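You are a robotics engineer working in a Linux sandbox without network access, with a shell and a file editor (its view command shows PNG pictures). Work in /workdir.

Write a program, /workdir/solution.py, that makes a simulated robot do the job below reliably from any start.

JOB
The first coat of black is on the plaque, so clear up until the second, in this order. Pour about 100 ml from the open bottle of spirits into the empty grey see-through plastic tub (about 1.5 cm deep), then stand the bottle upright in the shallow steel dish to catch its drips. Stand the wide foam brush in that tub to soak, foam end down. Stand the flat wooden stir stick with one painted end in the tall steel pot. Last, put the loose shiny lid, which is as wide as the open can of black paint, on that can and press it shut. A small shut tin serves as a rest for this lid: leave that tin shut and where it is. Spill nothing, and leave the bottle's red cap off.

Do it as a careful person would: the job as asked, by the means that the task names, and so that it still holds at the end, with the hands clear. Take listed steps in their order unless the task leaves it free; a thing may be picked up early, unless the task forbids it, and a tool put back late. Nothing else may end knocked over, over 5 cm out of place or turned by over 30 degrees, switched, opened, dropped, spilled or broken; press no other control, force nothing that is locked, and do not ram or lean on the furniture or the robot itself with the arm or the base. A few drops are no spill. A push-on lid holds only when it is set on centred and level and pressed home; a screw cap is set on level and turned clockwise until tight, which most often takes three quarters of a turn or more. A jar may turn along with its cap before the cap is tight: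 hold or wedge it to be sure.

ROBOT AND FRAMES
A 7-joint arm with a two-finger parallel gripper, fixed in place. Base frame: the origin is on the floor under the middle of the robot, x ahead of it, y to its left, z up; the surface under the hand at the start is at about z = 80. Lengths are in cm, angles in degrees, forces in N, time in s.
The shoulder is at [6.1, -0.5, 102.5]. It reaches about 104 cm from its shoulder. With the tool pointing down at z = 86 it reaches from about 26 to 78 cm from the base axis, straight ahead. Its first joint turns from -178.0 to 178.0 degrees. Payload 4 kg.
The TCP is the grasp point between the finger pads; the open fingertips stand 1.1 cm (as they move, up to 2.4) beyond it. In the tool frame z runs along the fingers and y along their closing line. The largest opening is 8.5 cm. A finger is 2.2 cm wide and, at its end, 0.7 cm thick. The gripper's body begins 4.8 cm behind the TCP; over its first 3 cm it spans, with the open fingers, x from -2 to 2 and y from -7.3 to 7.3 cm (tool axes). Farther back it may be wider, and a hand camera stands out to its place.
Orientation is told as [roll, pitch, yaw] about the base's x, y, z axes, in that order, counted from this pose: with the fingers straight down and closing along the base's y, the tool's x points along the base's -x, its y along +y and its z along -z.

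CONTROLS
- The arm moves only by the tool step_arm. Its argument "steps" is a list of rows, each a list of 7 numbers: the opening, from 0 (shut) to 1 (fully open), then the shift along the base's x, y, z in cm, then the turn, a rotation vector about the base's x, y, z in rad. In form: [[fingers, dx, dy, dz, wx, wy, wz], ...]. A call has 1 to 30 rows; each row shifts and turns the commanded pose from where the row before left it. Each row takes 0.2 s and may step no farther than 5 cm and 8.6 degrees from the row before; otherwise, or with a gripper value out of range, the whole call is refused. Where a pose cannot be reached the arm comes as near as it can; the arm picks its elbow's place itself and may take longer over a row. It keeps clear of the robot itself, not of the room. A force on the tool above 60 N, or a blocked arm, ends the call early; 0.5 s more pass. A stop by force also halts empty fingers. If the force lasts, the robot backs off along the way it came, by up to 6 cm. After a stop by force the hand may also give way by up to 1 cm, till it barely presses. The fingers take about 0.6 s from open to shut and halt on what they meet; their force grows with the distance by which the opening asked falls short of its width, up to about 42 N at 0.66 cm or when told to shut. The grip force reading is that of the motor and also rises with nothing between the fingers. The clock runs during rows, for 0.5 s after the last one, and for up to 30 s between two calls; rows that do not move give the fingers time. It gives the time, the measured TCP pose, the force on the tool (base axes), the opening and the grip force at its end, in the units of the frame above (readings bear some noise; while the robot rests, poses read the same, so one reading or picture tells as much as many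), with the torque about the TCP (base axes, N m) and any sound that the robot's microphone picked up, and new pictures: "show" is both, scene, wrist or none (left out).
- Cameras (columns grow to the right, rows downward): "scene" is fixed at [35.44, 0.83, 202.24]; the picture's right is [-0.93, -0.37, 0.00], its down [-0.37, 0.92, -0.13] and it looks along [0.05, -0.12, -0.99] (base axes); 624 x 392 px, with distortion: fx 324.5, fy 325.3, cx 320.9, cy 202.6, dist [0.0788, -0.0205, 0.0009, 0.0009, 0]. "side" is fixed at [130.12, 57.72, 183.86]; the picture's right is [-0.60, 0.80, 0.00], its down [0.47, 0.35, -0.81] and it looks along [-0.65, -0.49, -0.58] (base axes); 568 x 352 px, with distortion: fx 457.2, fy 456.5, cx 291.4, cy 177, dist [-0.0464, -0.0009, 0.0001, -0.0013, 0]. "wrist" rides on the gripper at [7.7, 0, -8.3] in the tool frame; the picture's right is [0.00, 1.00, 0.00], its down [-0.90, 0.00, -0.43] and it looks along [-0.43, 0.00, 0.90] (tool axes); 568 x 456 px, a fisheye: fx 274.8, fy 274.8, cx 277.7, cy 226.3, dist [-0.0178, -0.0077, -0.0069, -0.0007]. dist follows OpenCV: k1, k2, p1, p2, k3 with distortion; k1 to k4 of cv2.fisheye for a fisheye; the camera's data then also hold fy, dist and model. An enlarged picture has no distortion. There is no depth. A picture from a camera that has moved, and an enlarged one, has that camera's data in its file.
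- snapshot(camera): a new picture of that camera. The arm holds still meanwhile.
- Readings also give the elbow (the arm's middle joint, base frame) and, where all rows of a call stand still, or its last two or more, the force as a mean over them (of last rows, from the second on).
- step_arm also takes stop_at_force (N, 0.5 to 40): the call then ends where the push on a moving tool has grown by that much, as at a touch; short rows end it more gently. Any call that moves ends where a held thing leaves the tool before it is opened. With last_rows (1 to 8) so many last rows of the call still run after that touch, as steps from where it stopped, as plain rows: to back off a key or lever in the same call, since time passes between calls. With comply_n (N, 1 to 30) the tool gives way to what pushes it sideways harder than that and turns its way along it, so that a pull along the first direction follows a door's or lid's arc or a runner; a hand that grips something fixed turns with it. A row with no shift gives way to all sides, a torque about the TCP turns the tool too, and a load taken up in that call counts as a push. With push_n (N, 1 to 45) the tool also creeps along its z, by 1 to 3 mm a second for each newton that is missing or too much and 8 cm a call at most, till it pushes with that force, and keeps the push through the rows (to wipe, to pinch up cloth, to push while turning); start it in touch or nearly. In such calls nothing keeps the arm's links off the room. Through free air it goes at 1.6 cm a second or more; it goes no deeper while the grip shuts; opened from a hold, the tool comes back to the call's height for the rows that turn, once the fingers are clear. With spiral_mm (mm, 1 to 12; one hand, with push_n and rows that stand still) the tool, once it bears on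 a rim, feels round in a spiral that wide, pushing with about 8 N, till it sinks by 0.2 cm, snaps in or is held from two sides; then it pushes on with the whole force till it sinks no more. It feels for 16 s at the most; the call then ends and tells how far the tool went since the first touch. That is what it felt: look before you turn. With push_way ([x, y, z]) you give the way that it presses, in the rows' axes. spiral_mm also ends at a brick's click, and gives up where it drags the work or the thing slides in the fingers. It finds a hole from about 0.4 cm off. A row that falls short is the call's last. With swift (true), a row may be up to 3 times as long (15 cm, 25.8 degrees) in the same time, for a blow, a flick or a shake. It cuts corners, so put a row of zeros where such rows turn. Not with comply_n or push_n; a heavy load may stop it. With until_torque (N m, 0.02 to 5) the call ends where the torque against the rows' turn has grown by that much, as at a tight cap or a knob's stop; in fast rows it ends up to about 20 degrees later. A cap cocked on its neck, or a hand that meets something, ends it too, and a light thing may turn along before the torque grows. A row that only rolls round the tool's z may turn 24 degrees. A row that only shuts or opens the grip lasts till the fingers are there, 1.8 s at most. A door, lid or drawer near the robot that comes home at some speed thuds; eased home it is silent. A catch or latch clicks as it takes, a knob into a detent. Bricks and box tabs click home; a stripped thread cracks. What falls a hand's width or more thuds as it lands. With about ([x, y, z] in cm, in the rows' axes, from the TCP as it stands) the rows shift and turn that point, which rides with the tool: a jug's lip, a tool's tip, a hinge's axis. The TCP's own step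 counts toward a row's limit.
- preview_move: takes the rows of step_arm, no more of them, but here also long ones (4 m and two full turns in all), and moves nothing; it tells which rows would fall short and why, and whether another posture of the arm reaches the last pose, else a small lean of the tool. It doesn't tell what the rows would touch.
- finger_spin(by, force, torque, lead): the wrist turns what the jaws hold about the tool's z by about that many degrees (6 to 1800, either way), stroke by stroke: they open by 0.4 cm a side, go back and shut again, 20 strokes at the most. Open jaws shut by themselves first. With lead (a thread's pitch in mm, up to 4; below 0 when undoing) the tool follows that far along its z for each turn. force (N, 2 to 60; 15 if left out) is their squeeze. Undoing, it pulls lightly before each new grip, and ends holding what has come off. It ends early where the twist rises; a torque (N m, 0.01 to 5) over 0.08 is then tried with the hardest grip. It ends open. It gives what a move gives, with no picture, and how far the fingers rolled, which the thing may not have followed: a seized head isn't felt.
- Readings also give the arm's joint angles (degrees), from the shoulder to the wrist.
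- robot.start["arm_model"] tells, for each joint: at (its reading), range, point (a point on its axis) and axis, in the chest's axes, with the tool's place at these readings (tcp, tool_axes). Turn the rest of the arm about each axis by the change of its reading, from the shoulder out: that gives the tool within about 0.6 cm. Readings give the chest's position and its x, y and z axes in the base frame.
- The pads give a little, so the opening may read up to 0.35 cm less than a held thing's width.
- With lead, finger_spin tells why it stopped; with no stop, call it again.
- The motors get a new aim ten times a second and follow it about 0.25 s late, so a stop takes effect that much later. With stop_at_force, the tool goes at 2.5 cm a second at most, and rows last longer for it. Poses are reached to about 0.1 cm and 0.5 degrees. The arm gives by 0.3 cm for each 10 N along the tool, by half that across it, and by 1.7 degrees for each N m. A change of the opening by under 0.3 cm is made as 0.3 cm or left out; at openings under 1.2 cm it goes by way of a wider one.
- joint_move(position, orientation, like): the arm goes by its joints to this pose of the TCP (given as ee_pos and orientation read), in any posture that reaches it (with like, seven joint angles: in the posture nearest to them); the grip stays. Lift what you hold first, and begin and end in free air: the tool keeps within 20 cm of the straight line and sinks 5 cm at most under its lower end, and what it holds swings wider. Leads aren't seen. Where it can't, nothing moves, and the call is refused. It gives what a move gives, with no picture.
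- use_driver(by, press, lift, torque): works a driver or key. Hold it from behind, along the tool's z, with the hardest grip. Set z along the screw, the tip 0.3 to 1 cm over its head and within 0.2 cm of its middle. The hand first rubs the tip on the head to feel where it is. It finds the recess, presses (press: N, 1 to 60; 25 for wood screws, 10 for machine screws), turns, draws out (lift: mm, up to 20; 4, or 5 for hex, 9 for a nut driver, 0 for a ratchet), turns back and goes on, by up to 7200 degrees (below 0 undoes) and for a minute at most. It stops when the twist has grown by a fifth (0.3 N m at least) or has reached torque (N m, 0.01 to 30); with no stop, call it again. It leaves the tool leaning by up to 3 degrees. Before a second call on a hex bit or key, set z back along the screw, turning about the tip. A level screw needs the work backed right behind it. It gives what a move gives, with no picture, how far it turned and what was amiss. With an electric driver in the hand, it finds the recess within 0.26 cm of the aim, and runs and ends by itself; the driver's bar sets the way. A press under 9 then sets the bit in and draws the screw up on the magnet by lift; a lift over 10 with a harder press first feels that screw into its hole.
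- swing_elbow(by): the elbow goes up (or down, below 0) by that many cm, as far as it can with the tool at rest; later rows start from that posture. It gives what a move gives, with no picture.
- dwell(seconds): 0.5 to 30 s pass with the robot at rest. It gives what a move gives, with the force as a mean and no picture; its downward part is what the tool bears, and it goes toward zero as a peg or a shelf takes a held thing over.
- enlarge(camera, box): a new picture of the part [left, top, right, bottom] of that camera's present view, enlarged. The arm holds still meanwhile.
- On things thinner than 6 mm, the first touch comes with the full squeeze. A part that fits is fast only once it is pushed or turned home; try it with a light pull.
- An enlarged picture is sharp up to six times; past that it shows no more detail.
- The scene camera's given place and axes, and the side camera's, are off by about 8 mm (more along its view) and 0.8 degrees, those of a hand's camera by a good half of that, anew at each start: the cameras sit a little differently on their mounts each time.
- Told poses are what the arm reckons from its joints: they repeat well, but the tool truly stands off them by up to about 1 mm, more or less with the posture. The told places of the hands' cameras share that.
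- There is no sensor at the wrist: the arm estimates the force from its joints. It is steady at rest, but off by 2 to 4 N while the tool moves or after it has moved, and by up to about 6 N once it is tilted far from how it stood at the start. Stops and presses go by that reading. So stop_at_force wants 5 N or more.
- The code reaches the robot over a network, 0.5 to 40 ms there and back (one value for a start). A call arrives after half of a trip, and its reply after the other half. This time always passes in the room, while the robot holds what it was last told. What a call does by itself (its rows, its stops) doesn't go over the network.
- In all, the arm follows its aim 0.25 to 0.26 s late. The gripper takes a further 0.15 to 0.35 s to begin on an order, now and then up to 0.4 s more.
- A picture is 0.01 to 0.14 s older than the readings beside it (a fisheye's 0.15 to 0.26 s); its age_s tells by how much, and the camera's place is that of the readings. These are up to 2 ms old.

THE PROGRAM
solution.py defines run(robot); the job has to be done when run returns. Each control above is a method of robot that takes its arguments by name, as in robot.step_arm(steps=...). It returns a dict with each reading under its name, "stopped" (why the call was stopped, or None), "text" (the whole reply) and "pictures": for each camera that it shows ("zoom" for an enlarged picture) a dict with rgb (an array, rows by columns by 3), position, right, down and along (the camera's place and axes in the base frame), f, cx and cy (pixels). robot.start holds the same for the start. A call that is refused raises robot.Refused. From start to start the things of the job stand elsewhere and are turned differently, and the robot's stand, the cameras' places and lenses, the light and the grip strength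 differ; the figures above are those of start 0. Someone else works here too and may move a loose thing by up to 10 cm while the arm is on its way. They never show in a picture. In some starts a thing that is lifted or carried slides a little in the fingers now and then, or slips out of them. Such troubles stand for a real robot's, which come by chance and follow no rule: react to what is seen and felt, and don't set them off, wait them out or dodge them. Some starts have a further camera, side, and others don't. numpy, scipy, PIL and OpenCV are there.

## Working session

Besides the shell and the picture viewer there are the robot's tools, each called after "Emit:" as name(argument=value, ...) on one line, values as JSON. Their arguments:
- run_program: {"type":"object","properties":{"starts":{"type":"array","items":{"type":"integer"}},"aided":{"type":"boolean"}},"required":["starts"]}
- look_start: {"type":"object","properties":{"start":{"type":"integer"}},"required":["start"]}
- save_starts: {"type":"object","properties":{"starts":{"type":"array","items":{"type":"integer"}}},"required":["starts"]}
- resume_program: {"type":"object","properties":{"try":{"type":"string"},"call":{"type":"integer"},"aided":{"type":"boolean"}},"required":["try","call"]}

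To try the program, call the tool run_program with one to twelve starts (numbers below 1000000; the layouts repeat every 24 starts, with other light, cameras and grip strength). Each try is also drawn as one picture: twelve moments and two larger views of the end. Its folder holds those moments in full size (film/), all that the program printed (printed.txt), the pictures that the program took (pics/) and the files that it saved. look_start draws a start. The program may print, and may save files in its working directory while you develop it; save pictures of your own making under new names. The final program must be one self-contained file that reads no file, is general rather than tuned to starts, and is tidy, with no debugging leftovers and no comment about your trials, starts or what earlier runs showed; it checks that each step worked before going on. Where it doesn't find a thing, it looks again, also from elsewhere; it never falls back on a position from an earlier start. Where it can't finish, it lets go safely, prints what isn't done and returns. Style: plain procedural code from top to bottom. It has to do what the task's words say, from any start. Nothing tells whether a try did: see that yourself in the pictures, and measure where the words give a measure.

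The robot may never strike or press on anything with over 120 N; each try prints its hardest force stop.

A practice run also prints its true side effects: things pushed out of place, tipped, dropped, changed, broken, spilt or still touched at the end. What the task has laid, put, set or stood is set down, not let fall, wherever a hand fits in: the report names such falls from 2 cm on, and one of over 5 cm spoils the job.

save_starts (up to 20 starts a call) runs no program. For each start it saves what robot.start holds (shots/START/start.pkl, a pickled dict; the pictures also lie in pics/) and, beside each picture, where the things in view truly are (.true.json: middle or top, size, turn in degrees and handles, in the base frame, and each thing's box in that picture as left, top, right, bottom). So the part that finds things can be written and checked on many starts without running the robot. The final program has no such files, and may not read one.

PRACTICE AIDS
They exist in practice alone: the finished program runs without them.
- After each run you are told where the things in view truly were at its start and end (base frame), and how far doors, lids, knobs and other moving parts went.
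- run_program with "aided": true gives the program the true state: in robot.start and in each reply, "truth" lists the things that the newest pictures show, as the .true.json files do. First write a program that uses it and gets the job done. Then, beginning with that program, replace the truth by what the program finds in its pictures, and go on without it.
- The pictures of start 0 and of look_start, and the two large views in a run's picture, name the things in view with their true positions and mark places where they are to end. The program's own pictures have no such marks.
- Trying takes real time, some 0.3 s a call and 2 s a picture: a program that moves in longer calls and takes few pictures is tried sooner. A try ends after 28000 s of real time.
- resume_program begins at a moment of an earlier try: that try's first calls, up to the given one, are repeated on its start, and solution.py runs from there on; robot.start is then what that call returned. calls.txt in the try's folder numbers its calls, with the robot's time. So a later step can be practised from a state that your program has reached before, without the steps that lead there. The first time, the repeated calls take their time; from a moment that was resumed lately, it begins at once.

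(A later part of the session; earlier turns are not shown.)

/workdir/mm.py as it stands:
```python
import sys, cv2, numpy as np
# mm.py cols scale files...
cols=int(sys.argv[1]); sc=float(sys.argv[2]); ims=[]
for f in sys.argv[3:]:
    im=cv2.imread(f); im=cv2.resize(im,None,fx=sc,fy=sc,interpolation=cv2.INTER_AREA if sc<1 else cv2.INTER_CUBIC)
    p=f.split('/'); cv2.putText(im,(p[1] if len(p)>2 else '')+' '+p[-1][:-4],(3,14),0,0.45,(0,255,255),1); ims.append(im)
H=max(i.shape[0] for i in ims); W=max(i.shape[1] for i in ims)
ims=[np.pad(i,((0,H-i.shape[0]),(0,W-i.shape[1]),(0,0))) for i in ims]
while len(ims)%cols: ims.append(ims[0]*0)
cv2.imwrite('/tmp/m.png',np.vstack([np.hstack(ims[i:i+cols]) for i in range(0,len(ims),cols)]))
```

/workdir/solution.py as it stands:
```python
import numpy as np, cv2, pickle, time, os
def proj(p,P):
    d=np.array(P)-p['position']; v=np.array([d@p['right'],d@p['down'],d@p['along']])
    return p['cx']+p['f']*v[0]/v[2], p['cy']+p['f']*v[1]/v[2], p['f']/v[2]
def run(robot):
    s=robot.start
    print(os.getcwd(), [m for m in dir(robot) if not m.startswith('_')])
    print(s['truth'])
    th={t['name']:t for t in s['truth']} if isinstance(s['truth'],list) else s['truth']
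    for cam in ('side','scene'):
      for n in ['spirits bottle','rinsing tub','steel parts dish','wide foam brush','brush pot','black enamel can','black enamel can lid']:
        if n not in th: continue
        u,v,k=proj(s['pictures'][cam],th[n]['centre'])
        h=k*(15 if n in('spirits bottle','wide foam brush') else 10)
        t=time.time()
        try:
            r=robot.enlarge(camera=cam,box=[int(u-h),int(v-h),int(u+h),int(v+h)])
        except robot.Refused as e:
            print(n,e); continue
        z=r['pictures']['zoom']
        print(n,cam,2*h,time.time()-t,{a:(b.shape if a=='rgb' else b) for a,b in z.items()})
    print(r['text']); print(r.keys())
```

View /tmp/m.png

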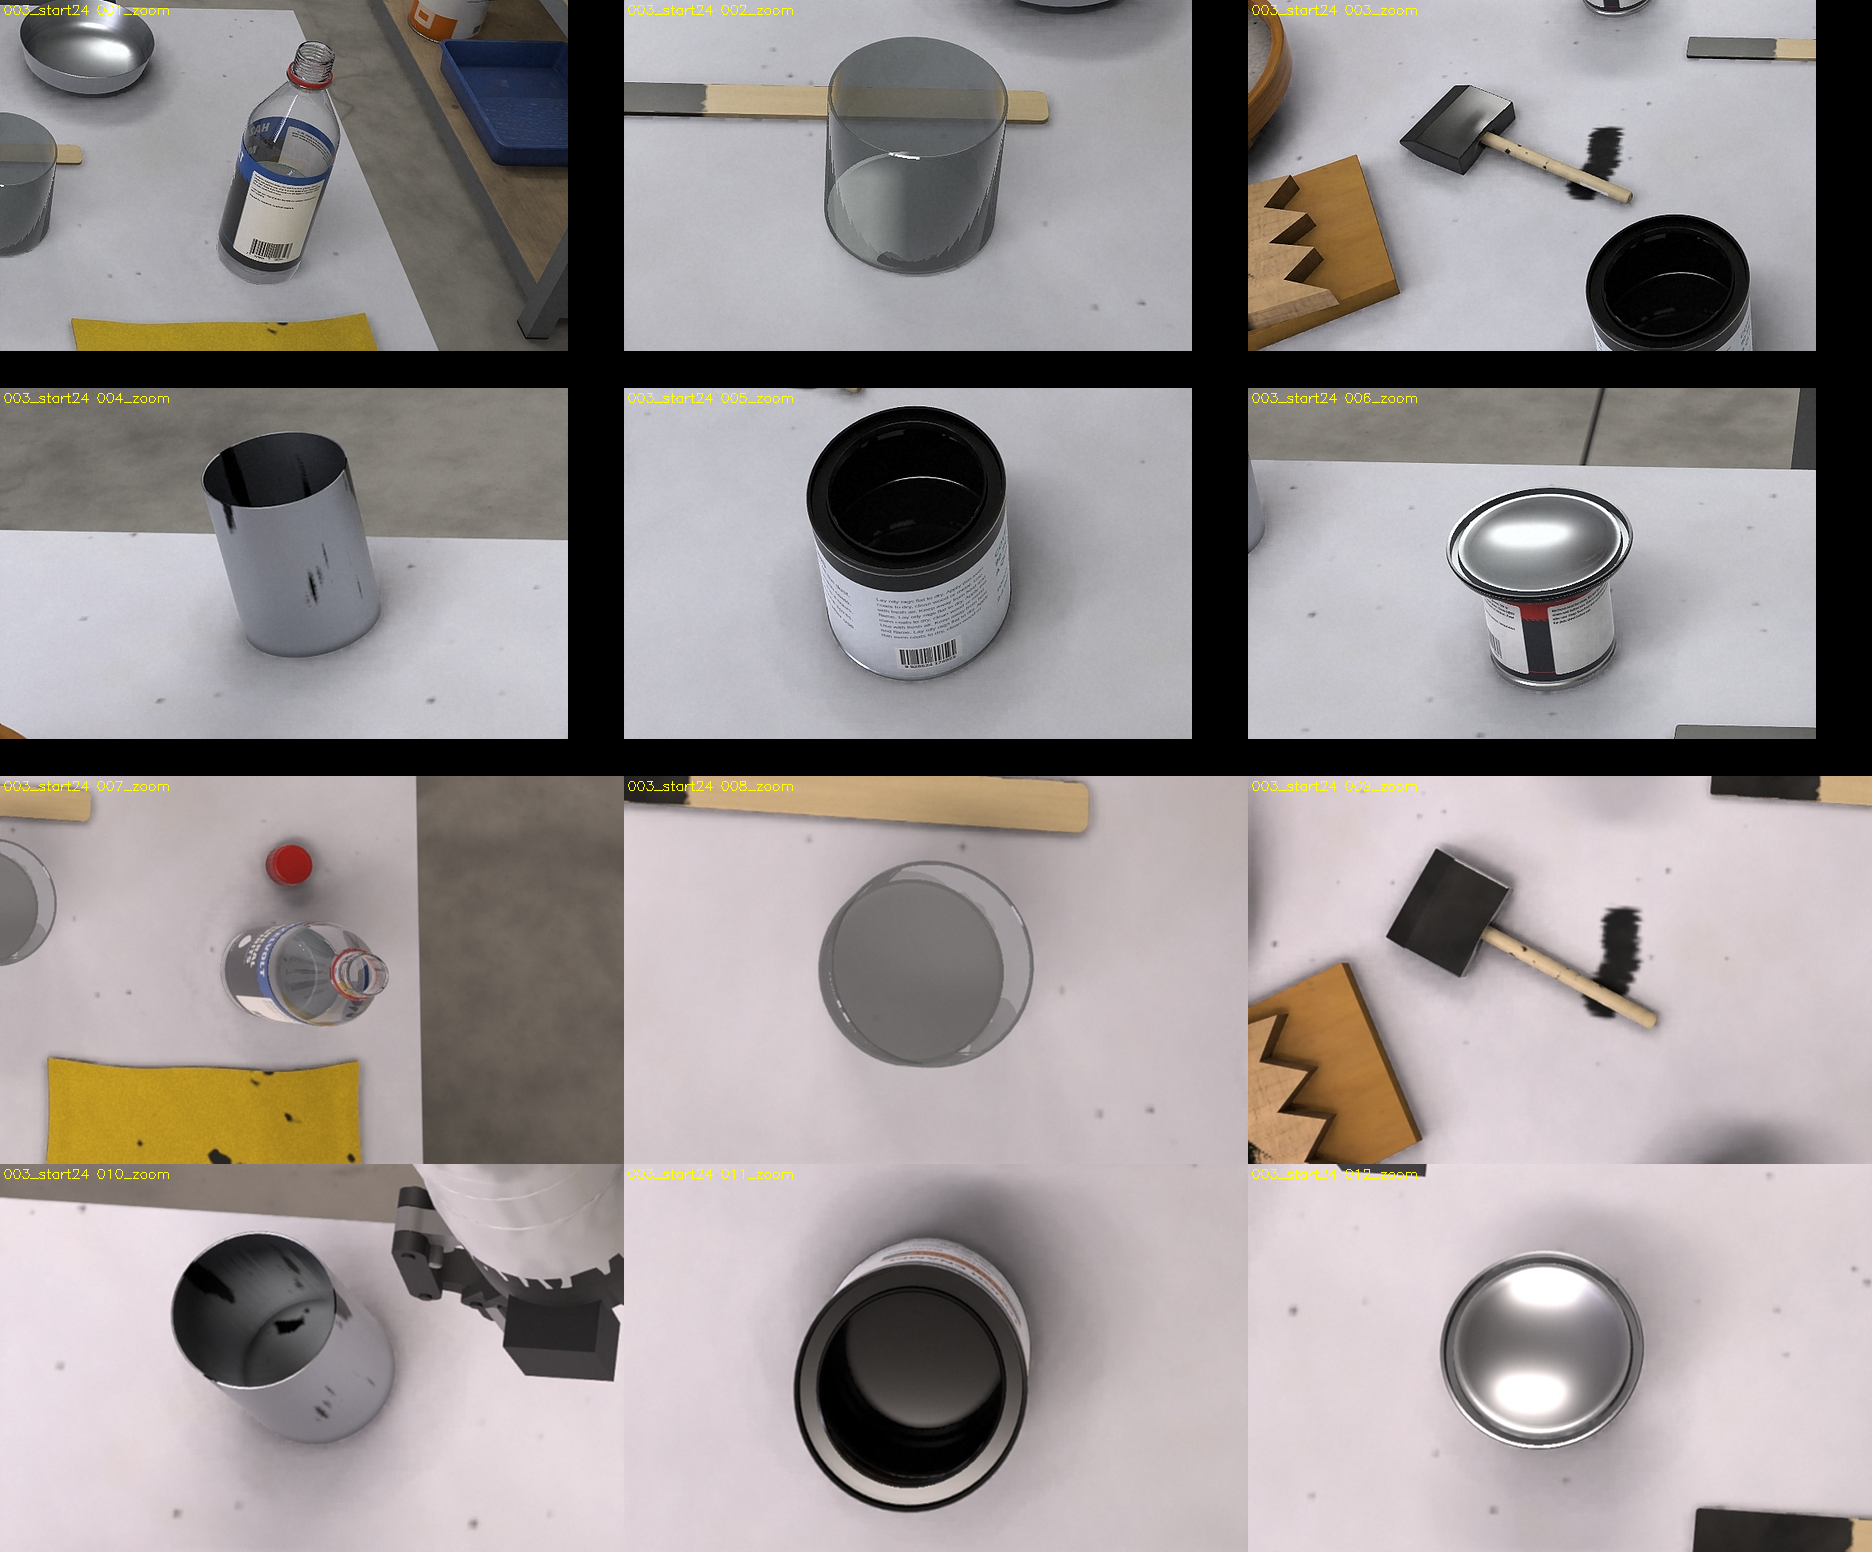

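```bash
mkdir -p /workdir/src; cd /workdir; cat > src/x_base.py <<'E'
import numpy as np, cv2, pickle, time, os
from scipy.spatial.transform import Rotation
DOWN = np.diag([-1.0, 1.0, -1.0])
UP = np.array([0,0,1.0])
S = {}
LOG=[]
def turn(v):
    return cv2.Rodrigues(np.asarray(v, float))[0]
def turn_of(R):
    return Rotation.from_matrix(R).as_rotvec()
def axes_of(o):
    return Rotation.from_euler('xyz', o, degrees=True).as_matrix() @ DOWN
def angles_of(R):
    import warnings
    with warnings.catch_warnings():
        warnings.simplefilter('ignore')
        return Rotation.from_matrix(R @ DOWN).as_euler('xyz', degrees=True)
def aim(heading, dip, roll=0.0):
    """tool z along heading (deg), dipping by dip below level; roll 0 = camera on top/outward"""
    h, d = np.radians([heading, dip])
    z = np.array([np.cos(h)*np.cos(d), np.sin(h)*np.cos(d), -np.sin(d)])
    x = np.array([np.cos(h)*np.sin(d), np.sin(h)*np.sin(d), np.cos(d)])
    return np.column_stack([x, np.cross(z, x), z]) @ turn([0,0,np.radians(roll)])
def note(r, tag=''):
    if 'ee_pos' in r:
        S['p']=np.array(r['ee_pos'],float); S['R']=axes_of(r['orientation']); S['q']=np.array(r['joint angles'],float); S['r']=r
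        LOG.append((tag,{k:v for k,v in r.items() if k!='pictures'}))
    if r.get('truth'):
        for t in r['truth']: S['T'][t['name']]=t
    return r
def fk(q):
    m=S['model']; R=np.eye(3); t=np.zeros(3); pts=[]; axs=[]
    for a,p,d in zip(m['axis'],m['point'],np.radians(q-m['at'])):
        pts.append(R@p+t); axs.append(R@a)
        r=turn(a*d); t=t+R@(p-r@p); R=R@r
    return R@m['tcp']+t+S['chest'], R@m['tool'], np.array(pts)+S['chest'], np.array(axs)
def ik(q,p,R,n=60,rest=None):
    m=S['model']; q=np.array(q,float)
    for i in range(n):
        pp,RR,pts,axs=fk(q)
        e=np.r_[(p-pp)/30,turn_of(R@RR.T)]
        if np.abs(e).max()<1e-3: return q,True
        J=np.vstack([np.cross(axs,pp-pts).T/30,axs.T])
        d=J.T@np.linalg.solve(J@J.T+1e-3*np.eye(6),e)
        d*=min(1,0.4/np.abs(d).max())
        q=np.clip(q+np.degrees(d),m['range'][:,0]+2,m['range'][:,1]-2)
    return q,False
def setup(robot):
    s=robot.start; S['robot']=robot; S['T']={}
    m=s.get('arm_model') or pickle.load(open('/workdir/shots/0/start.pkl','rb'))['arm_model']
    ax=np.array(m['axis']); ax/=np.linalg.norm(ax,axis=1)[:,None]
    S['model']=dict(axis=ax,point=np.array(m['point']),at=np.array(m['at']),tcp=np.array(m['tcp']),tool=Rotation.from_matrix(np.array(m['tool_axes']).T).as_matrix(),range=np.array(m['range']))
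    S['chest']=np.array(s['chest position']); note(s); S['g']=1.0 if s['finger_gap']>8.3 else 0.0
def rows_to(p,R,cm=3.0,deg=6.0,p0=None,R0=None):
    p0=S['p'] if p0 is None else p0; R0=S['R'] if R0 is None else R0
    d=np.asarray(p,float)-p0; w=turn_of(R@R0.T)
    n=max(1,int(np.ceil(max(np.linalg.norm(d)/cm,np.degrees(np.linalg.norm(w))/deg))))
    return [[S['g'],*(d/n).tolist(),*(w/n).tolist()]]*n
def go(p,R=None,cm=3.0,deg=6.0,chunk=30,**kw):
    rows=rows_to(p,S['R'] if R is None else R,cm,deg)
    for i in range(0,len(rows),chunk):
        r=note(S['robot'].step_arm(steps=rows[i:i+chunk],**kw),'go')
        if r['stopped']: print('STOP',r['stopped']); break
    return r
def grip(g,n=5,**kw):
    S['g']=g
    return note(S['robot'].step_arm(steps=[[g,0,0,0,0,0,0]]*n,**kw),'grip')
def jmove(p,R,like):
    q,ok=ik(like,np.array(p,float),R)
    r=note(S['robot'].joint_move(position=[float(v) for v in p],orientation=angles_of(R).tolist(),like=q.tolist()),'jm')
    print('jm',ok,q.round(),S['q'],r['stopped'],r['time_s'])
    return r
def snap(c='wrist'):
    r=note(S['robot'].snapshot(camera=c)); return r['pictures'][c]
def project(c,P):
    d=np.asarray(P,float)-c['position']; x,y,z=d@c['right'],d@c['down'],d@c['along']
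    x,y=x/z,y/z; r2=x*x+y*y; k=c.get('dist')
    if c.get('model')=='fisheye':
        r=np.sqrt(r2)+1e-9; t=np.arctan(r); s=t*(1+k[0]*t**2+k[1]*t**4+k[2]*t**6+k[3]*t**8)/r; x,y=x*s,y*s
    elif k is not None:
        s=1+k[0]*r2+k[1]*r2**2+k[4]*r2**3; x,y=x*s+2*k[2]*x*y+k[3]*(r2+2*x*x),y*s+k[2]*(r2+2*y*y)+2*k[3]*x*y
    return np.stack([c['cx']+c['f']*x,c['cy']+c.get('fy',c['f'])*y],-1)
def zoom(name,c,P,half):
    u,v=project(c,P); h=half*c['f']/np.linalg.norm(np.array(P)-c['position']); H,W=c['rgb'].shape[:2]
    return note(S['robot'].enlarge(camera=name,box=[int(max(0,u-h)),int(max(0,v-h*.7)),int(min(W,u+h)),int(min(H,v+h*.7))]))['pictures']['zoom']
def plane_guess(p,cam=-90):
    return np.array([np.degrees(np.arctan2(p[1],p[0]-6)),20,0,100,0,40,cam],float)
def dump():
    pickle.dump(LOG,open('log.pkl','wb'))
E
cat > src/e1.py <<'E'
def run(robot):
    setup(robot); T=S['T']
    r=go([45,0,125],aim(0,90,180),chunk=3); print(r['text'])
    snap()
    r=go([45,0,125],aim(0,90,90),chunk=3)
    r=go([45,0,125],aim(0,90,0),chunk=3); print(r['text']); snap()
    print(robot.preview_move(steps=[[1,50,0,-30,0,0,0]]))
    print(robot.preview_move(steps=[[1,5,0,-3,0,0,0]]))
    r=go([65,0,115],aim(0,20,0),chunk=3); print(r['text']); snap()
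    b=np.array(T['spirits bottle']['centre'])
    r=go([b[0]-3,b[1]-2,115],aim(28,20,0),chunk=3); print(r['text']); snap()
    r=go([50,-30,115],aim(-30,60,0),chunk=3)
    # lid from the side
    l=np.array(T['black enamel can lid']['centre'])
    R=aim(-110,10,90)
    print([ik(plane_guess([40,10],c),l-R[:,2]*14+[0,0,15],R) for c in (-90,0,90)])
    jmove(l-R[:,2]*14+[0,0,20],R,plane_guess([40,10],0)); snap()
    go(l-R[:,2]*14+[0,0,8],R,chunk=2); c=snap(); zoom('wrist',c,l,7)
    r=note(robot.dwell(seconds=2)); print(r['text'])
    r=note(robot.swing_elbow(by=-5)); print(r['text'])
    dump()
E
cat src/x_base.py src/e1.py > solution.py; python3 - <<'E'
import sys; sys.path.insert(0,'/workdir')
from solution import *
class R: start=pickle.load(open('shots/24/start.pkl','rb'))
setup(R)
print(fk(S['q'])[:2],S['p'],S['R'],S['q'])
print(fk(np.zeros(7)))
l=np.array([38,-25,87.9]);Rr=aim(-110,10,90)
print([ik(plane_guess([40,10],c),l-Rr[:,2]*14+[0,0,15],Rr) for c in (-90,0,90)])
for c in (-90,90): print(ik(plane_guess([45,0],c),np.array([45,0,125]),aim(0,90,0)))
E
```

```text
(array([ 32.47994475, -27.04835763, 110.63395924]), array([[-9.99998729e-01,  1.23356560e-04,  1.58929143e-03],
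       [ 1.22017087e-04,  9.99999637e-01, -8.42880905e-04],
       [-1.58939483e-03, -8.42685914e-04, -9.99998382e-01]])) [ 32.47 -27.03 110.6 ] [[-1.  0.  0.]
 [ 0.  1.  0.]
 [ 0.  0. -1.]] [ -44.9    8.8    1.1   85.7   -0.2   85.4 -134. ]
(array([5.98494224e+00, 1.27839094e-01, 2.06924514e+02]), array([[-9.99999987e-01,  1.47142072e-04,  6.29965814e-05],
       [-1.47138697e-04, -9.99999988e-01,  5.35728863e-05],
       [ 6.30044634e-05,  5.35636164e-05,  9.99999997e-01]]), array([[ 5.99000000e+00, -1.00000000e-02,  8.96300000e+01],
       [ 5.98924965e+00, -5.47400630e-01,  1.02470000e+02],
       [ 5.98985667e+00, -1.18791833e+00,  1.23510604e+02],
       [ 5.98882214e+00, -5.48471310e-01,  1.44542666e+02],
       [ 5.98708771e+00,  8.84844593e-02,  1.65382819e+02],
       [ 5.98344168e+00,  1.09375216e-01,  1.75974516e+02],
       [ 5.98120797e+00,  1.25657799e-01,  1.92724514e+02]]), array([[ 0.00000000e+00,  0.00000000e+00,  1.00000000e+00],
       [ 1.23459676e-04,  9.99999992e-01,  0.00000000e+00],
       [ 5.25211899e-05, -1.63866709e-05, -9.99999998e-01],
       [ 6.13820469e-05,  9.99999997e-01, -3.80235119e-05],
       [ 4.96596873e-05, -1.43717841e-04, -9.99999988e-01],
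       [-4.81452409e-05,  9.99999991e-01, -1.27920013e-04],
       [-6.30015828e-05, -5.35628870e-05, -9.99999997e-01]]))
[(array([  59.88476662,   79.87392139,   95.00398196,   95.8345504 ,
         -0.92234052,   74.23402483, -173.        ]), True), (array([ 13.99461818,  42.92986184,  -8.45703495,  93.87345875,
        55.40756531, 111.53162243, 120.9906491 ]), True), (array([ 22.24021064,  42.35274066,   4.71931856,  94.26248339,
        51.81705878, 105.51011844, 125.67256298]), True)]
(array([-11.39589975,  15.05840458, -18.09547766,  51.65480391,
         5.04355711, 113.89999015,  -4.07966031]), True)
(array([ 12.09654443,  14.02938008,  19.21877444,  52.69521865,
        -4.98966702, 113.92687308,   4.57562764]), True)
```

```bash
cd /workdir; sed -i 's/def plane_guess(p,cam=-90)/def plane_guess(p,cam=0)/' src/x_base.py; cat > src/e1.py <<'E'
def run(robot):
    setup(robot); T=S['T']
    r=jmove([42,0,120],aim(0,80,0),plane_guess([45,0])); print(r['text'])
    snap()
    r=go([42,0,120],aim(0,80,60),chunk=3)
    r=go([42,0,120],aim(0,80,0),chunk=3); print(r['text'])
    print(robot.preview_move(steps=[[1,80,0,-30,0,0,0]]))
    print(robot.preview_move(steps=[[1,5,0,-3,0,0,0]]))
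    r=go([65,0,115],aim(0,20,0),chunk=3); print(r['text']); snap()
    b=np.array(T['spirits bottle']['centre'])
    r=go([b[0]-3,b[1]-2,115],aim(28,20,0),chunk=3); print(r['text']); snap()
    r=go([50,-30,115],aim(-30,60,0),chunk=3); snap()
    l=np.array(T['black enamel can lid']['centre'])
    R=aim(-110,10,90)
    jmove(l-R[:,2]*14+[0,0,20],R,np.array([22,42,4,94,52,105,125.])); snap()
    go(l-R[:,2]*14+[0,0,8],R,chunk=2); c=snap(); zoom('wrist',c,l,7)
    r=note(robot.dwell(seconds=2)); print(r['text'])
    r=note(robot.swing_elbow(by=-5)); print(r['text'])
    dump()
E
cat src/x_base.py src/e1.py > solution.py
```

```text
(no output)
```

Emit:
run_program(starts=[24], aided=true)

```text
start 24: the program ran to its end; ended at 48 s after 38 calls; force stops 0; side effects: none; picture: runs/004_start24/film.png
truly, at the start (base frame, cm): spirits bottle middle [59.1, 28.1, 92.1], turned -37.0 degrees; rinsing tub middle [55.2, 4.0, 84.7], turned 128.0 degrees; dish top [30.5, 14.7, 80.4], turned -19.0 degrees; wide foam brush middle [61.3, -28.2, 80.8], turned -114.0 degrees; stir stick middle [46.0, -2.0, 80.2], turned -90.0 degrees; brush pot middle [27.5, -49.2, 85.2], turned -129.0 degrees; black enamel can middle [80.4, -13.8, 85.4], turned -111.0 degrees; black enamel can lid middle [38.0, -25.0, 87.9], turned -90.0 degrees; small enamel tin middle [38.0, -25.0, 83.5], turned -90.0 degrees; wide foam brush head middle [57.9, -35.8, 81.1]
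truly, at the end (base frame, cm): spirits bottle middle [59.1, 28.1, 92.1], turned -37.0 degrees; rinsing tub middle [55.2, 4.0, 84.7], turned 128.0 degrees; dish top [30.5, 14.7, 80.4], turned -19.0 degrees; wide foam brush middle [61.3, -28.2, 80.8], turned -114.0 degrees; stir stick middle [46.0, -2.0, 80.2], turned -90.0 degrees; brush pot middle [27.5, -49.2, 85.2], turned -129.0 degrees; black enamel can middle [80.4, -13.8, 85.4], turned -111.0 degrees; black enamel can lid middle [38.0, -25.0, 87.9], turned -90.0 degrees; small enamel tin middle [38.0, -25.0, 83.5], turned -90.0 degrees; wide foam brush head middle [57.9, -35.8, 81.1]; steel parts dish middle [30.5, 14.7, 82.0], turned -19.0 degrees
 [18.5, 6.0, 1.1], 'yaw': -114.0, 'tilt': 2, 'foot_top_z': [80.0, 81.7]}, {'name': 'stir stick', 'centre': [46.0, -2.0, 80.2], 'size': [30.0, 2.7, 0.4], 'yaw': -90.0, 'tilt': 0, 'foot_top_z': [80.0, 80.4]}, {'name': 'brush pot', 'centre': [27.5, -49.2, 85.2], 'size': [8.0, 8.0, 10.5], 'yaw': -129.0, 'tilt': 0, 'foot_top_z': [80.0, 90.5]}, {'name': 'black enamel can', 'centre': [80.4, -13.8, 85.4], 'size': [11.1, 11.1, 10.9], 'yaw': -111.0, 'tilt': 0, 'foot_top_z': [80.0, 90.9]}, {'name': 'black enamel can lid', 'centre': [38.0, -25.0, 87.9], 'size': [10.5, 10.5, 0.7], 'yaw': -90.0, 'tilt': 0, 'foot_top_z': [87.5, 88.2]}, {'name': 'steel parts dish', 'centre': [30.5, 14.7, 82.0], 'size': [15.0, 14.6, 4.1], 'yaw': -19.0, 'tilt': 0, 'foot_top_z': [80.0, 84.1]}], 'pictures': {}}
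time_s: 20.4
ee_pos: [65.02, 0.03, 115.03]
orientation: [-0.3, 69.6, 179.8]
contact_force: [-0.3, 0.3, -2.0]
ft_torque: [-0.02, -0.44, 0.05]
finger_gap: 8.52
gripper_force: 0.0
joint angles: [-12.3, 6.8, -13.2, 119.4, -4.1, -15.8, 5.1]
elbow: [10.58, -1.61, 144.29]
joints allow a turn about the tool's z of: [300.0, -300.0]
chest position: [-0.01, -0.01, 102.47]
chest axes: [[1.0, 0.0, 0.0], [0.0, 1.0, 0.0], [0.0, 0.0, 1.0]]
time_s: 24.6
ee_pos: [56.03, 26.13, 115.0]
orientation: [0.3, 70.0, -151.6]
contact_force: [0.8, -0.2, -2.0]
ft_torque: [0.23, -0.33, 0.22]
finger_gap: 8.52
gripper_force: 0.0
joint angles: [1.6, 4.3, -26.6, 123.3, -2.5, -17.2, 4.3]
elbow: [8.91, -0.49, 144.5]
joints allow a turn about the tool's z of: [300.0, -180.0]
chest position: [-0.01, -0.01, 102.47]
chest axes: [[1.0, 0.0, 0.0], [0.0, 1.0, 0.0], [0.0, 0.0, 1.0]]
jm True [ 22.  38.   4.  92.  54. 110. 131.] [ 21.6  37.8   3.7  91.9  54.3 110.2 131. ] None 41.5
time_s: 46.0
ee_pos: [42.68, -12.14, 98.37]
orientation: [-79.9, 0.0, -20.0]
contact_force: [-1.8, 1.7, 0.7]
mean force: [-1.67, 1.66, 0.67]
ft_torque: [0.2, -0.25, 0.52]
finger_gap: 8.52
gripper_force: 0.1
joint angles: [23.3, 49.7, 6.5, 95.9, 49.1, 98.8, 119.5]
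elbow: [35.69, 12.2, 129.6]
chest position: [-0.01, -0.01, 102.47]
chest axes: [[1.0, 0.0, 0.0], [0.0, 1.0, 0.0], [0.0, 0.0, 1.0]]
time_s: 48.1
ee_pos: [42.67, -12.13, 98.37]
orientation: [-80.0, 0.0, -20.0]
contact_force: [-2.4, 1.8, -1.3]
ft_torque: [-0.01, -0.12, 0.47]
finger_gap: 8.52
gripper_force: 0.1
joint angles: [46.3, 57.7, 45.8, 96.9, 31.5, 81.2, 140.2]
elbow: [31.31, 25.39, 124.59]
chest position: [-0.01, -0.01, 102.47]
chest axes: [[1.0, 0.0, 0.0], [0.0, 1.0, 0.0], [0.0, 0.0, 1.0]]
```

```bash
cd /workdir; d=$(ls -d runs/* | tail -1); cat $d/printed.txt | grep -v '^chest'; python3 mm.py 3 1 $(ls $d/pics/*.png | tail -n +4)
```

```text
jm True [-0. -0.  0. 79. -0. 91.  0.] [-12.2   0.1 -12.   78.9   0.   91.1   0.2] None 7.5
time_s: 7.5
ee_pos: [42.01, 0.03, 120.03]
orientation: [0.0, 9.8, 180.0]
contact_force: [1.0, -0.6, -0.7]
ft_torque: [0.27, -0.04, 0.07]
finger_gap: 8.52
gripper_force: 0.1
joint angles: [-12.2, 0.1, -12.0, 78.9, 0.0, 91.1, 0.2]
elbow: [5.9, -0.5, 144.6]
time_s: 16.0
ee_pos: [42.0, 0.03, 120.01]
orientation: [0.1, 10.4, 180.0]
contact_force: [-0.1, 0.7, -1.8]
ft_torque: [0.0, 0.05, 0.04]
finger_gap: 8.52
gripper_force: 0.1
joint angles: [-11.1, -0.3, -10.8, 79.5, -0.1, 90.5, 0.3]
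elbow: [5.61, -0.5, 144.6]
joints allow a turn about the tool's z of: [170.0, -170.0]
{'stopped': None, 'text': 'would fall short: row 1 (row 1: joint 4 at its end (1 is at the shoulder); short by 48.8 cm and 0.0 degrees; no clear posture reaches the last pose from here)', 'would fall short': 'row 1 (row 1: joint 4 at its end (1 is at the shoulder); short by 48.8 cm and 0.0 degrees; no clear posture reaches the last pose from here)', 'truth': [{'name': 'spirits bottle', 'centre': [59.1, 28.1, 92.1], 'size': [7.6, 7.6, 24.3], 'yaw': -37.0, 'tilt': 0, 'foot_top_z': [80.0, 104.3]}, {'name': 'rinsing tub', 'centre': [55.2, 4.0, 84.7], 'size': [10.0, 10.0, 9.5], 'yaw': 128.0, 'tilt': 0, 'foot_top_z': [80.0, 89.5]}, {'name': 'dish', 'top': [30.5, 14.7, 80.4], 'size': [8.4, 8.4], 'yaw': -19.0}, {'name': 'wide foam brush', 'centre': [61.3, -28.2, 80.8], 'size': [18.5, 6.0, 1.1], 'yaw': -114.0, 'tilt': 2, 'foot_top_z': [80.0, 81.7]}, {'name': 'stir stick', 'centre': [46.0, -2.0, 80.2], 'size': [30.0, 2.7, 0.4], 'yaw': -90.0, 'tilt': 0, 'foot_top_z': [80.0, 80.4]}, {'name': 'brush pot', 'centre': [27.5, -49.2, 85.2], 'size': [8.0, 8.0, 10.5], 'yaw': -129.0, 'tilt': 0, 'foot_top_z': [80.0, 90.5]}, {'name': 'black enamel can', 'centre': [80.4, -13.8, 85.4], 'size': [11.1, 11.1, 10.9], 'yaw': -111.0, 'tilt': 0, 'foot_top_z': [80.0, 90.9]}, {'name': 'black enamel can lid', 'centre': [38.0, -25.0, 87.9], 'size': [10.5, 10.5, 0.7], 'yaw': -90.0, 'tilt': 0, 'foot_top_z': [87.5, 88.2]}, {'name': 'steel parts dish', 'centre': [30.5, 14.7, 82.0], 'size': [15.0, 14.6, 4.1], 'yaw': -19.0, 'tilt': 0, 'foot_top_z': [80.0, 84.1]}], 'pictures': {}}
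{'stopped': None, 'text': 'every row is in reach', 'every row is in reach': '', 'truth': [{'name': 'spirits bottle', 'centre': [59.1, 28.1, 92.1], 'size': [7.6, 7.6, 24.3], 'yaw': -37.0, 'tilt': 0, 'foot_top_z': [80.0, 104.3]}, {'name': 'rinsing tub', 'centre': [55.2, 4.0, 84.7], 'size': [10.0, 10.0, 9.5], 'yaw': 128.0, 'tilt': 0, 'foot_top_z': [80.0, 89.5]}, {'name': 'dish', 'top': [30.5, 14.7, 80.4], 'size': [8.4, 8.4], 'yaw': -19.0}, {'name': 'wide foam brush', 'centre': [61.3, -28.2, 80.8], 'size': [18.5, 6.0, 1.1], 'yaw': -114.0, 'tilt': 2, 'foot_top_z': [80.0, 81.7]}, {'name': 'stir stick', 'centre': [46.0, -2.0, 80.2], 'size': [30.0, 2.7, 0.4], 'yaw': -90.0, 'tilt': 0, 'foot_top_z': [80.0, 80.4]}, {'name': 'brush pot', 'centre': [27.5, -49.2, 85.2], 'size': [8.0, 8.0, 10.5], 'yaw': -129.0, 'tilt': 0, 'foot_top_z': [80.0, 90.5]}, {'name': 'black enamel can', 'centre': [80.4, -13.8, 85.4], 'size': [11.1, 11.1, 10.9], 'yaw': -111.0, 'tilt': 0, 'foot_top_z': [80.0, 90.9]}, {'name': 'black enamel can lid', 'centre': [38.0, -25.0, 87.9], 'size': [10.5, 10.5, 0.7], 'yaw': -90.0, 'tilt': 0, 'foot_top_z': [87.5, 88.2]}, {'name': 'steel parts dish', 'centre': [30.5, 14.7, 82.0], 'size': [15.0, 14.6, 4.1], 'yaw': -19.0, 'tilt': 0, 'foot_top_z': [80.0, 84.1]}], 'pictures': {}}
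time_s: 20.4
ee_pos: [65.02, 0.03, 115.03]
orientation: [-0.3, 69.6, 179.8]
contact_force: [-0.3, 0.3, -2.0]
ft_torque: [-0.02, -0.44, 0.05]
finger_gap: 8.52
gripper_force: 0.0
joint angles: [-12.3, 6.8, -13.2, 119.4, -4.1, -15.8, 5.1]
elbow: [10.58, -1.61, 144.29]
joints allow a turn about the tool's z of: [300.0, -300.0]
time_s: 24.6
ee_pos: [56.03, 26.13, 115.0]
orientation: [0.3, 70.0, -151.6]
contact_force: [0.8, -0.2, -2.0]
ft_torque: [0.23, -0.33, 0.22]
finger_gap: 8.52
gripper_force: 0.0
joint angles: [1.6, 4.3, -26.6, 123.3, -2.5, -17.2, 4.3]
elbow: [8.91, -0.49, 144.5]
joints allow a turn about the tool's z of: [300.0, -180.0]
jm True [ 22.  38.   4.  92.  54. 110. 131.] [ 21.6  37.8   3.7  91.9  54.3 110.2 131. ] None 41.5
time_s: 46.0
ee_pos: [42.68, -12.14, 98.37]
orientation: [-79.9, 0.0, -20.0]
contact_force: [-1.8, 1.7, 0.7]
mean force: [-1.67, 1.66, 0.67]
ft_torque: [0.2, -0.25, 0.52]
finger_gap: 8.52
gripper_force: 0.1
joint angles: [23.3, 49.7, 6.5, 95.9, 49.1, 98.8, 119.5]
elbow: [35.69, 12.2, 129.6]
time_s: 48.1
ee_pos: [42.67, -12.13, 98.37]
orientation: [-80.0, 0.0, -20.0]
contact_force: [-2.4, 1.8, -1.3]
ft_torque: [-0.01, -0.12, 0.47]
finger_gap: 8.52
gripper_force: 0.1
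joint angles: [46.3, 57.7, 45.8, 96.9, 31.5, 81.2, 140.2]
elbow: [31.31, 25.39, 124.59]
```

View /tmp/m.png

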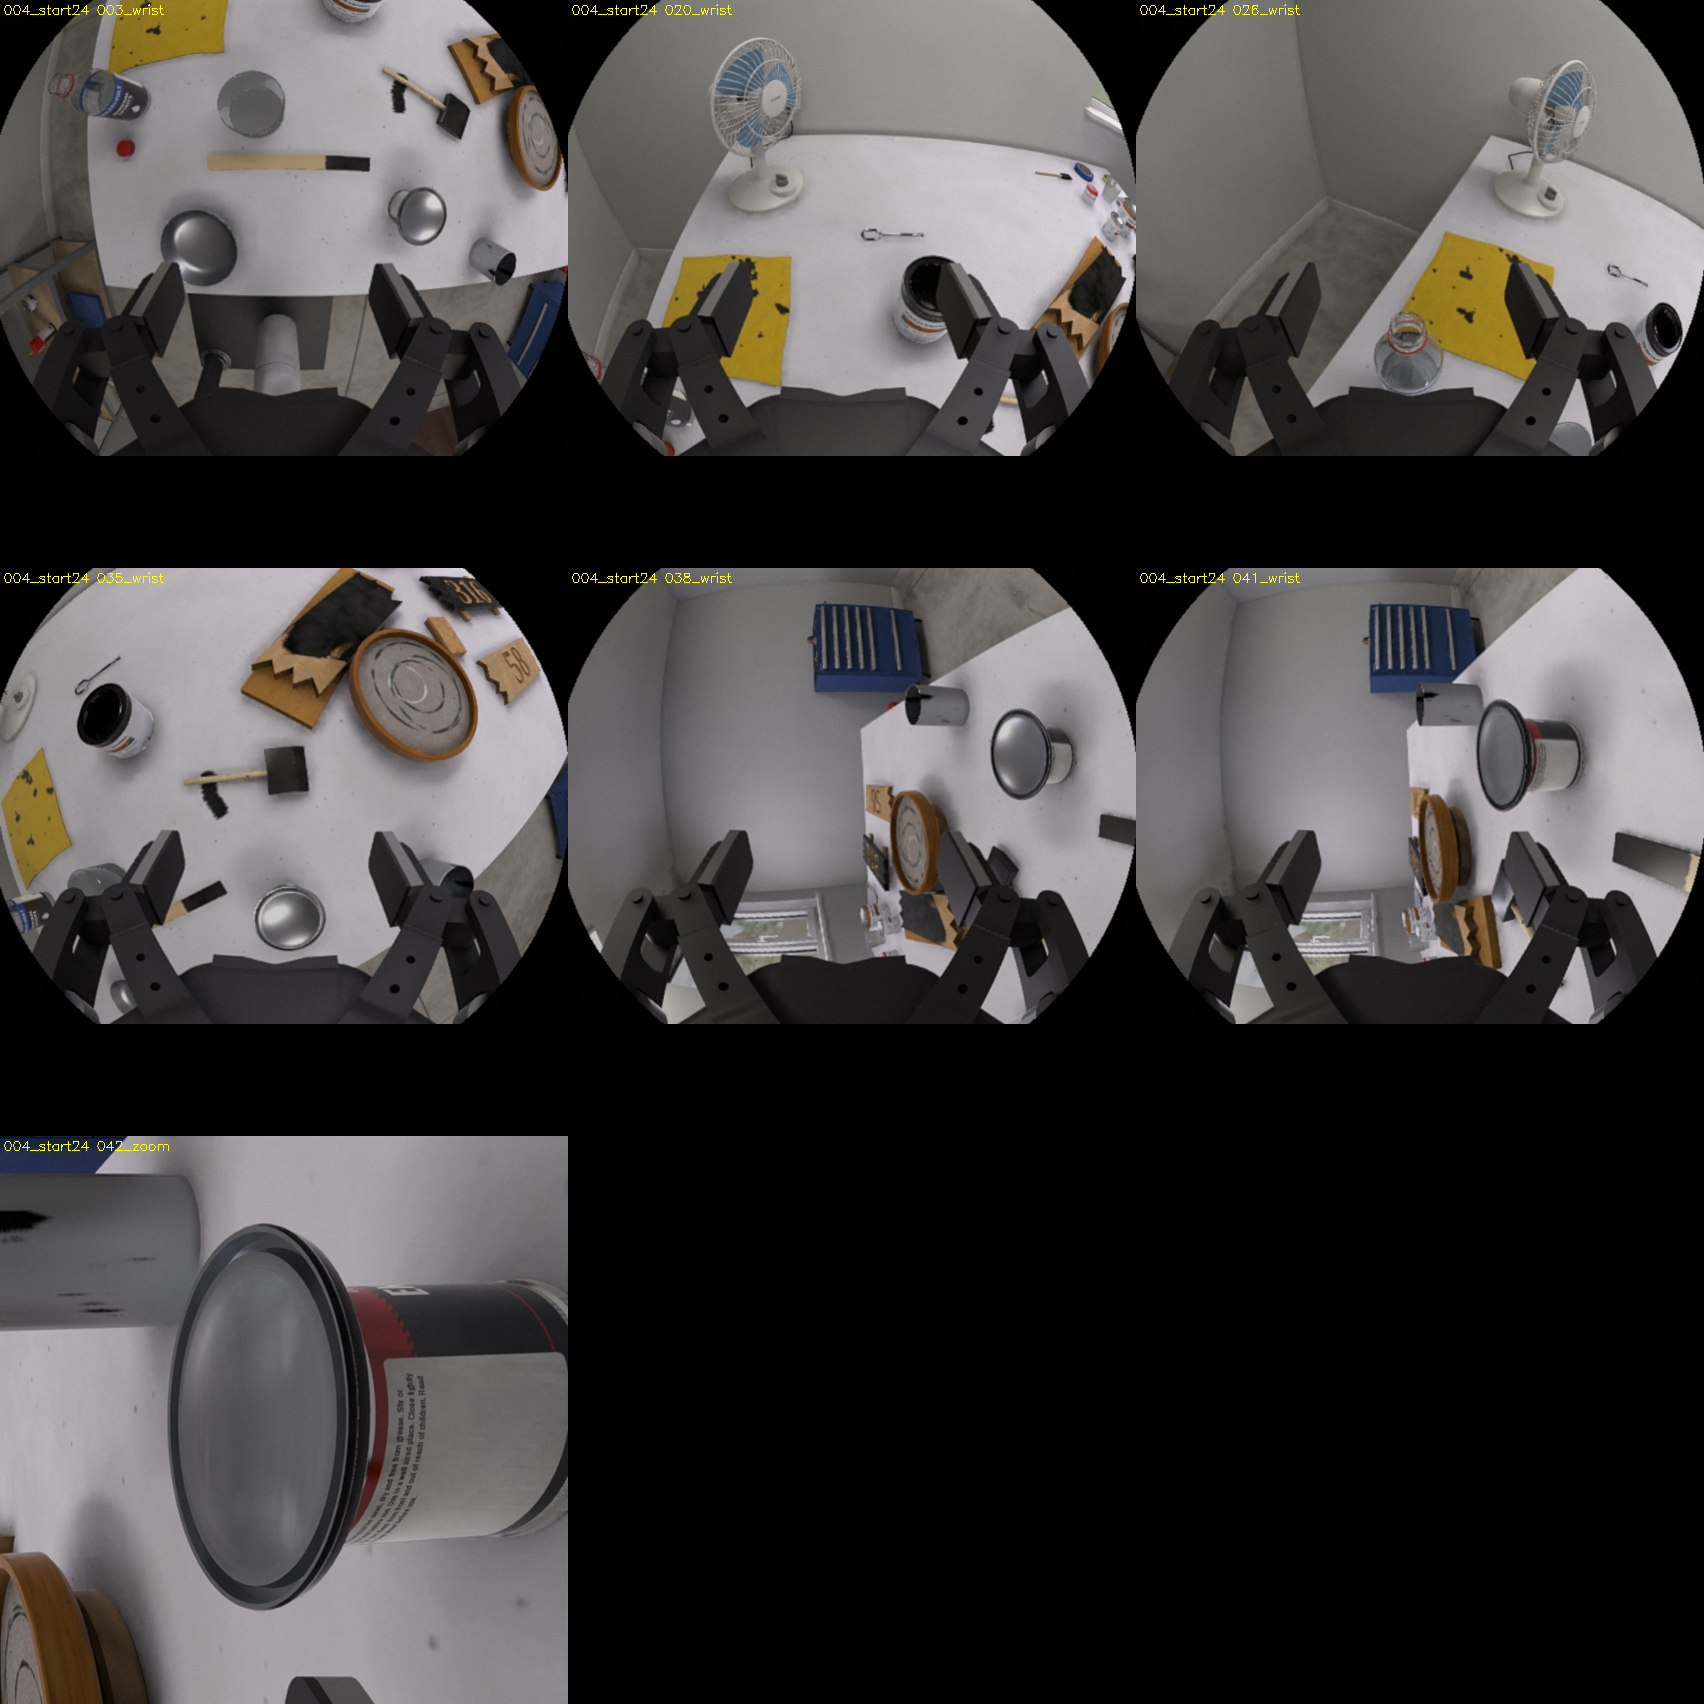

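```bash
cd /workdir; python3 - <<'E'
import sys; sys.path.insert(0,'/workdir')
from solution import *
class R: start=pickle.load(open('shots/24/start.pkl','rb'))
setup(R)
L=pickle.load(open('runs/004_start24/log.pkl','rb'))
np.set_printoptions(suppress=True,precision=1,linewidth=150)
prev=None
for tag,r in L:
    q=np.array(r['joint angles']); p=np.array(r['ee_pos']); Rr=axes_of(r['orientation'])
    if tag=='go':
        qq=prev[0]
        for f in np.linspace(0,1,7)[1:]:
            qq,ok=ik(qq,prev[1]+(p-prev[1])*f,turn(turn_of(Rr@prev[2].T)*f)@prev[2])
        print(r['time_s'],q,(q-qq),np.array(r['contact_force']),(fk(q)[0]-p).round(2))
    prev=(q,p,Rr)
E
```

```text
8.7 [-12.1  -0.1 -11.8  79.2   0.   90.8 -16.1] [ 0.1 -0.   0.1  0.   0.1 -0.   0.1] [-0.4 -0.3 -0.9] [-0. -0. -0.]
9.8 [-12.    0.  -11.6  79.   -0.1  91.  -32.5] [ 0.1 -0.   0.2  0.   0.  -0.  -0.1] [0.7 0.6 0. ] [-0. -0.  0.]
10.9 [-11.9  -0.1 -11.5  79.3   0.   90.7 -48.9] [ 0.1 -0.   0.2  0.  -0.   0.1  0.1] [-0.2  1.6 -0.3] [-0.1 -0.1 -0. ]
11.9 [-11.7  -0.1 -11.5  79.2   0.1  90.8 -59.7] [ 0.1 -0.1  0.1  0.   0.1  0.   0. ] [-0.5  0.  -0.9] [-0.  -0.1  0. ]
13.0 [-11.5  -0.1 -11.4  79.4   0.1  90.6 -41.8] [ 0.1  0.   0.2  0.1 -0.1  0.   0. ] [-0.8  0.7 -0.1] [-0.  -0.  -0.1]
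14.1 [-11.3   0.  -11.2  79.2   0.1  90.8 -23.8] [ 0.2  0.1  0.2 -0.  -0.   0.1  0.1] [-0.8  0.2 -1.7] [-0. -0. -0.]
15.3 [-11.1  -0.2 -11.   79.4   0.1  90.6  -5.9] [ 0.2  0.1  0.2 -0.  -0.   0.1 -0. ] [-0.4  0.1 -1.2] [-0.  0. -0.]
16.0 [-11.1  -0.3 -10.8  79.5  -0.1  90.5   0.3] [ 0.   0.   0.1  0.  -0.1  0.1  0.1] [-0.1  0.7 -1.8] [-0. -0. -0.]
17.2 [-11.5  -3.8 -10.2  91.1  -1.4  64.9   1.4] [ 0.2 -0.   0.2  0.1  0.   0.   0. ] [-0.6 -1.1 -1.4] [-0.  0. -0.]
18.5 [-11.3  -4.4 -10.1 105.1  -2.6  33.4   2.3] [ 0.3 -0.   0.2  0.1  0.1 -0.  -0.1] [ 0.6  0.  -0.6] [-0.   0.  -0.1]
19.7 [-13.3   2.4 -13.3 116.9  -3.6  -3.    4. ] [-1.2  0.  -1.1 -0.   0.4  0.  -0.4] [-0.4  0.  -2.4] [-0.  -0.1 -0. ]
20.4 [-12.3   6.8 -13.2 119.4  -4.1 -15.8   5.1] [-0.3  0.  -0.3  0.   0.3 -0.1 -0.2] [-0.3  0.3 -2. ] [0.  0.  0.1]
21.6 [-10.    4.2 -18.1 122.6  -0.4 -16.4   1.7] [ 0.4  0.   0.4 -0.  -0.3 -0.   0.2] [ 1.4  1.2 -1.3] [ 0. -0. -0.]
22.8 [ -5.5   3.  -21.9 123.9  -0.8 -16.4   1.9] [ 0.3 -0.1  0.3  0.1 -0.2 -0.1  0.2] [ 1.3 -0.4 -2.8] [-0.1 -0.  -0. ]
23.9 [ -0.3   3.7 -25.5 123.8  -1.8 -17.2   3.3] [ 0.2 -0.1  0.3 -0.   0.4  0.1 -0.4] [ 1.1 -1.2 -1.8] [-0.1  0.   0. ]
24.6 [  1.6   4.3 -26.6 123.3  -2.5 -17.2   4.3] [ 0.1  0.1  0.1  0.1 -0.2 -0.2  0.2] [ 0.8 -0.2 -2. ] [-0.  -0.  -0.1]
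26.1 [  5.7  -3.6 -11.2 124.1  36.4  -6.  -38.5] [ 3.7 -0.1  3.4  0.1 -1.9  0.3  1.9] [ 1.5  1.  -1.5] [-0.  0.  0.]
27.6 [ 57.1 -13.2  41.4 123.   41.5  11.3 -40.8] [ -8.    2.   -5.4  -0.1 -11.7  -2.5  10.8] [ 0.9  0.9 -1.2] [0. 0. 0.]
28.9 [ 59.1 -18.4  48.5 118.6  35.9  24.7 -33.7] [-1.2  0.4 -0.7  0.  -1.4 -0.5  1.3] [-0.2  0.8 -1.6] [0.  0.  0.1]
30.0 [ 62.7 -21.5  58.1 111.6  34.   37.3 -29.2] [ 1.4 -0.8  0.4 -0.   1.7  0.6 -1.4] [ 0.   0.3 -0.6] [ 0. -0.  0.]
31.1 [ 67.7 -21.2  71.5 102.4  30.8  47.9 -23.2] [-0.3  0.2 -0.1  0.1 -0.2 -0.2  0.1] [ 0.7  0.2 -2.2] [-0. -0.  0.]
32.3 [ 79.4 -21.7  90.4  91.5  30.9  57.4 -19.9] [-0.1  0.3  0.4  0.  -0.7 -0.3  0.6] [1.5 2.2 0.4] [-0.  0. -0.]
33.1 [ 84.5 -23.1  96.3  87.2  33.   61.5 -20.1] [-0.  -0.  -0.   0.1 -0.  -0.   0.1] [ 0.5  0.7 -0.2] [-0.  0. -0.]
42.5 [ 23.9  43.5   7.4  94.9  50.8 103.5 125.3] [ 2.5  0.1  3.9  0.1 -1.2 -1.8  1.5] [-0.5  2.1 -0.2] [-0.  0. -0.]
43.4 [ 23.3  49.9   6.6  95.8  49.1  98.9 119.4] [-0.3 -0.  -0.4 -0.1  0.1  0.1 -0.1] [-1.5  1.5  0.4] [ 0. -0. -0.]
```

```bash
cd /workdir; cat >> src/x_base.py <<'E'
import sys
def quiet():
    sys.stdout=open('out.txt','w',buffering=1)
STD={'time_s','ee_pos','orientation','contact_force','ft_torque','finger_gap','gripper_force','joint angles','elbow','chest position','chest axes','truth','pictures','text','stopped','mean force',"joints allow a turn about the tool's z of"}
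def brief(r,tag=''):
    print(tag,r['time_s'],r['ee_pos'],'F',r.get('mean force',r['contact_force']),'T',r['ft_torque'],'gap',r['finger_gap'],r['gripper_force'],r['stopped'] or '',{k:v for k,v in r.items() if k not in STD} or '')
def dwell(s): return note(S['robot'].dwell(seconds=s),'dwell')
E
cat > src/e2.py <<'E'
def run(robot):
    quiet(); setup(robot); T=S['T']; cams=robot.start['pictures']
    b=np.array(T['spirits bottle']['centre']); t=np.array(T['rinsing tub']['centre'])
    h=np.degrees(np.arctan2(b[1],b[0]-6)); R=aim(h,10); g=np.array([b[0],b[1],92.0])
    jmove(g-R[:,2]*9+[0,0,14],R,np.array([h,10,0,125,0,-40,0.])); snap()
    go(g-R[:,2]*9,R); snap()
    go(g,R,cm=1.5); brief(dwell(2),'pre'); snap()
    brief(grip(0,6),'grip')
    brief(go(g+[0,0,8],cm=1.5),'lift'); snap()
    for i in range(4): brief(dwell(2),'held')
    for i in range(3):
        go(g+[0,0,6],cm=1); go(g+[0,0,8],cm=1); brief(dwell(2),'up')
        go(g+[0,0,10],cm=1); go(g+[0,0,8],cm=1); brief(dwell(2),'down')
    h2=np.degrees(np.arctan2(t[1]+12,t[0]-6)); side=np.array([np.sin(np.radians(h2)),-np.cos(np.radians(h2)),0])
    fwd=np.cross(UP,side)
    def pose(a):
        Q=turn(fwd*np.radians(a)); Rr=Q@aim(h2,10); ax=Q@UP
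        zm=np.interp(a,[0,45,60,75,90,110],[112,102,98.5,96,94.5,93])
        m=np.array([t[0],t[1],zm])-side*np.interp(a,[0,45,60],[10,3,1.5])
        return m-ax*12.3,Rr
    for a in (0,15,30,45,55): go(*pose(a),cm=1.5,deg=3)
    for a in range(58,92,3):
        brief(go(*pose(a),deg=1),a); brief(dwell(1),a); brief(dwell(1),a)
        print('  ',T['rinsing tub'],T['spirits bottle'])
        zoom('side',cams['side'],t+[0,3,5],14); zoom('scene',cams['scene'],t+[0,3,3],12); snap()
    for a in (75,55,30,0): go(*pose(a),cm=1.5,deg=3)
    go(g+[0,0,6],R,cm=1.5); go(g+[0,0,8],cm=1); brief(dwell(2),'up')
    zoom('side',cams['side'],t,9); zoom('scene',cams['scene'],t,9); snap()
    dump()
E
cat src/x_base.py src/e2.py > solution.py
```

```text
(no output)
```

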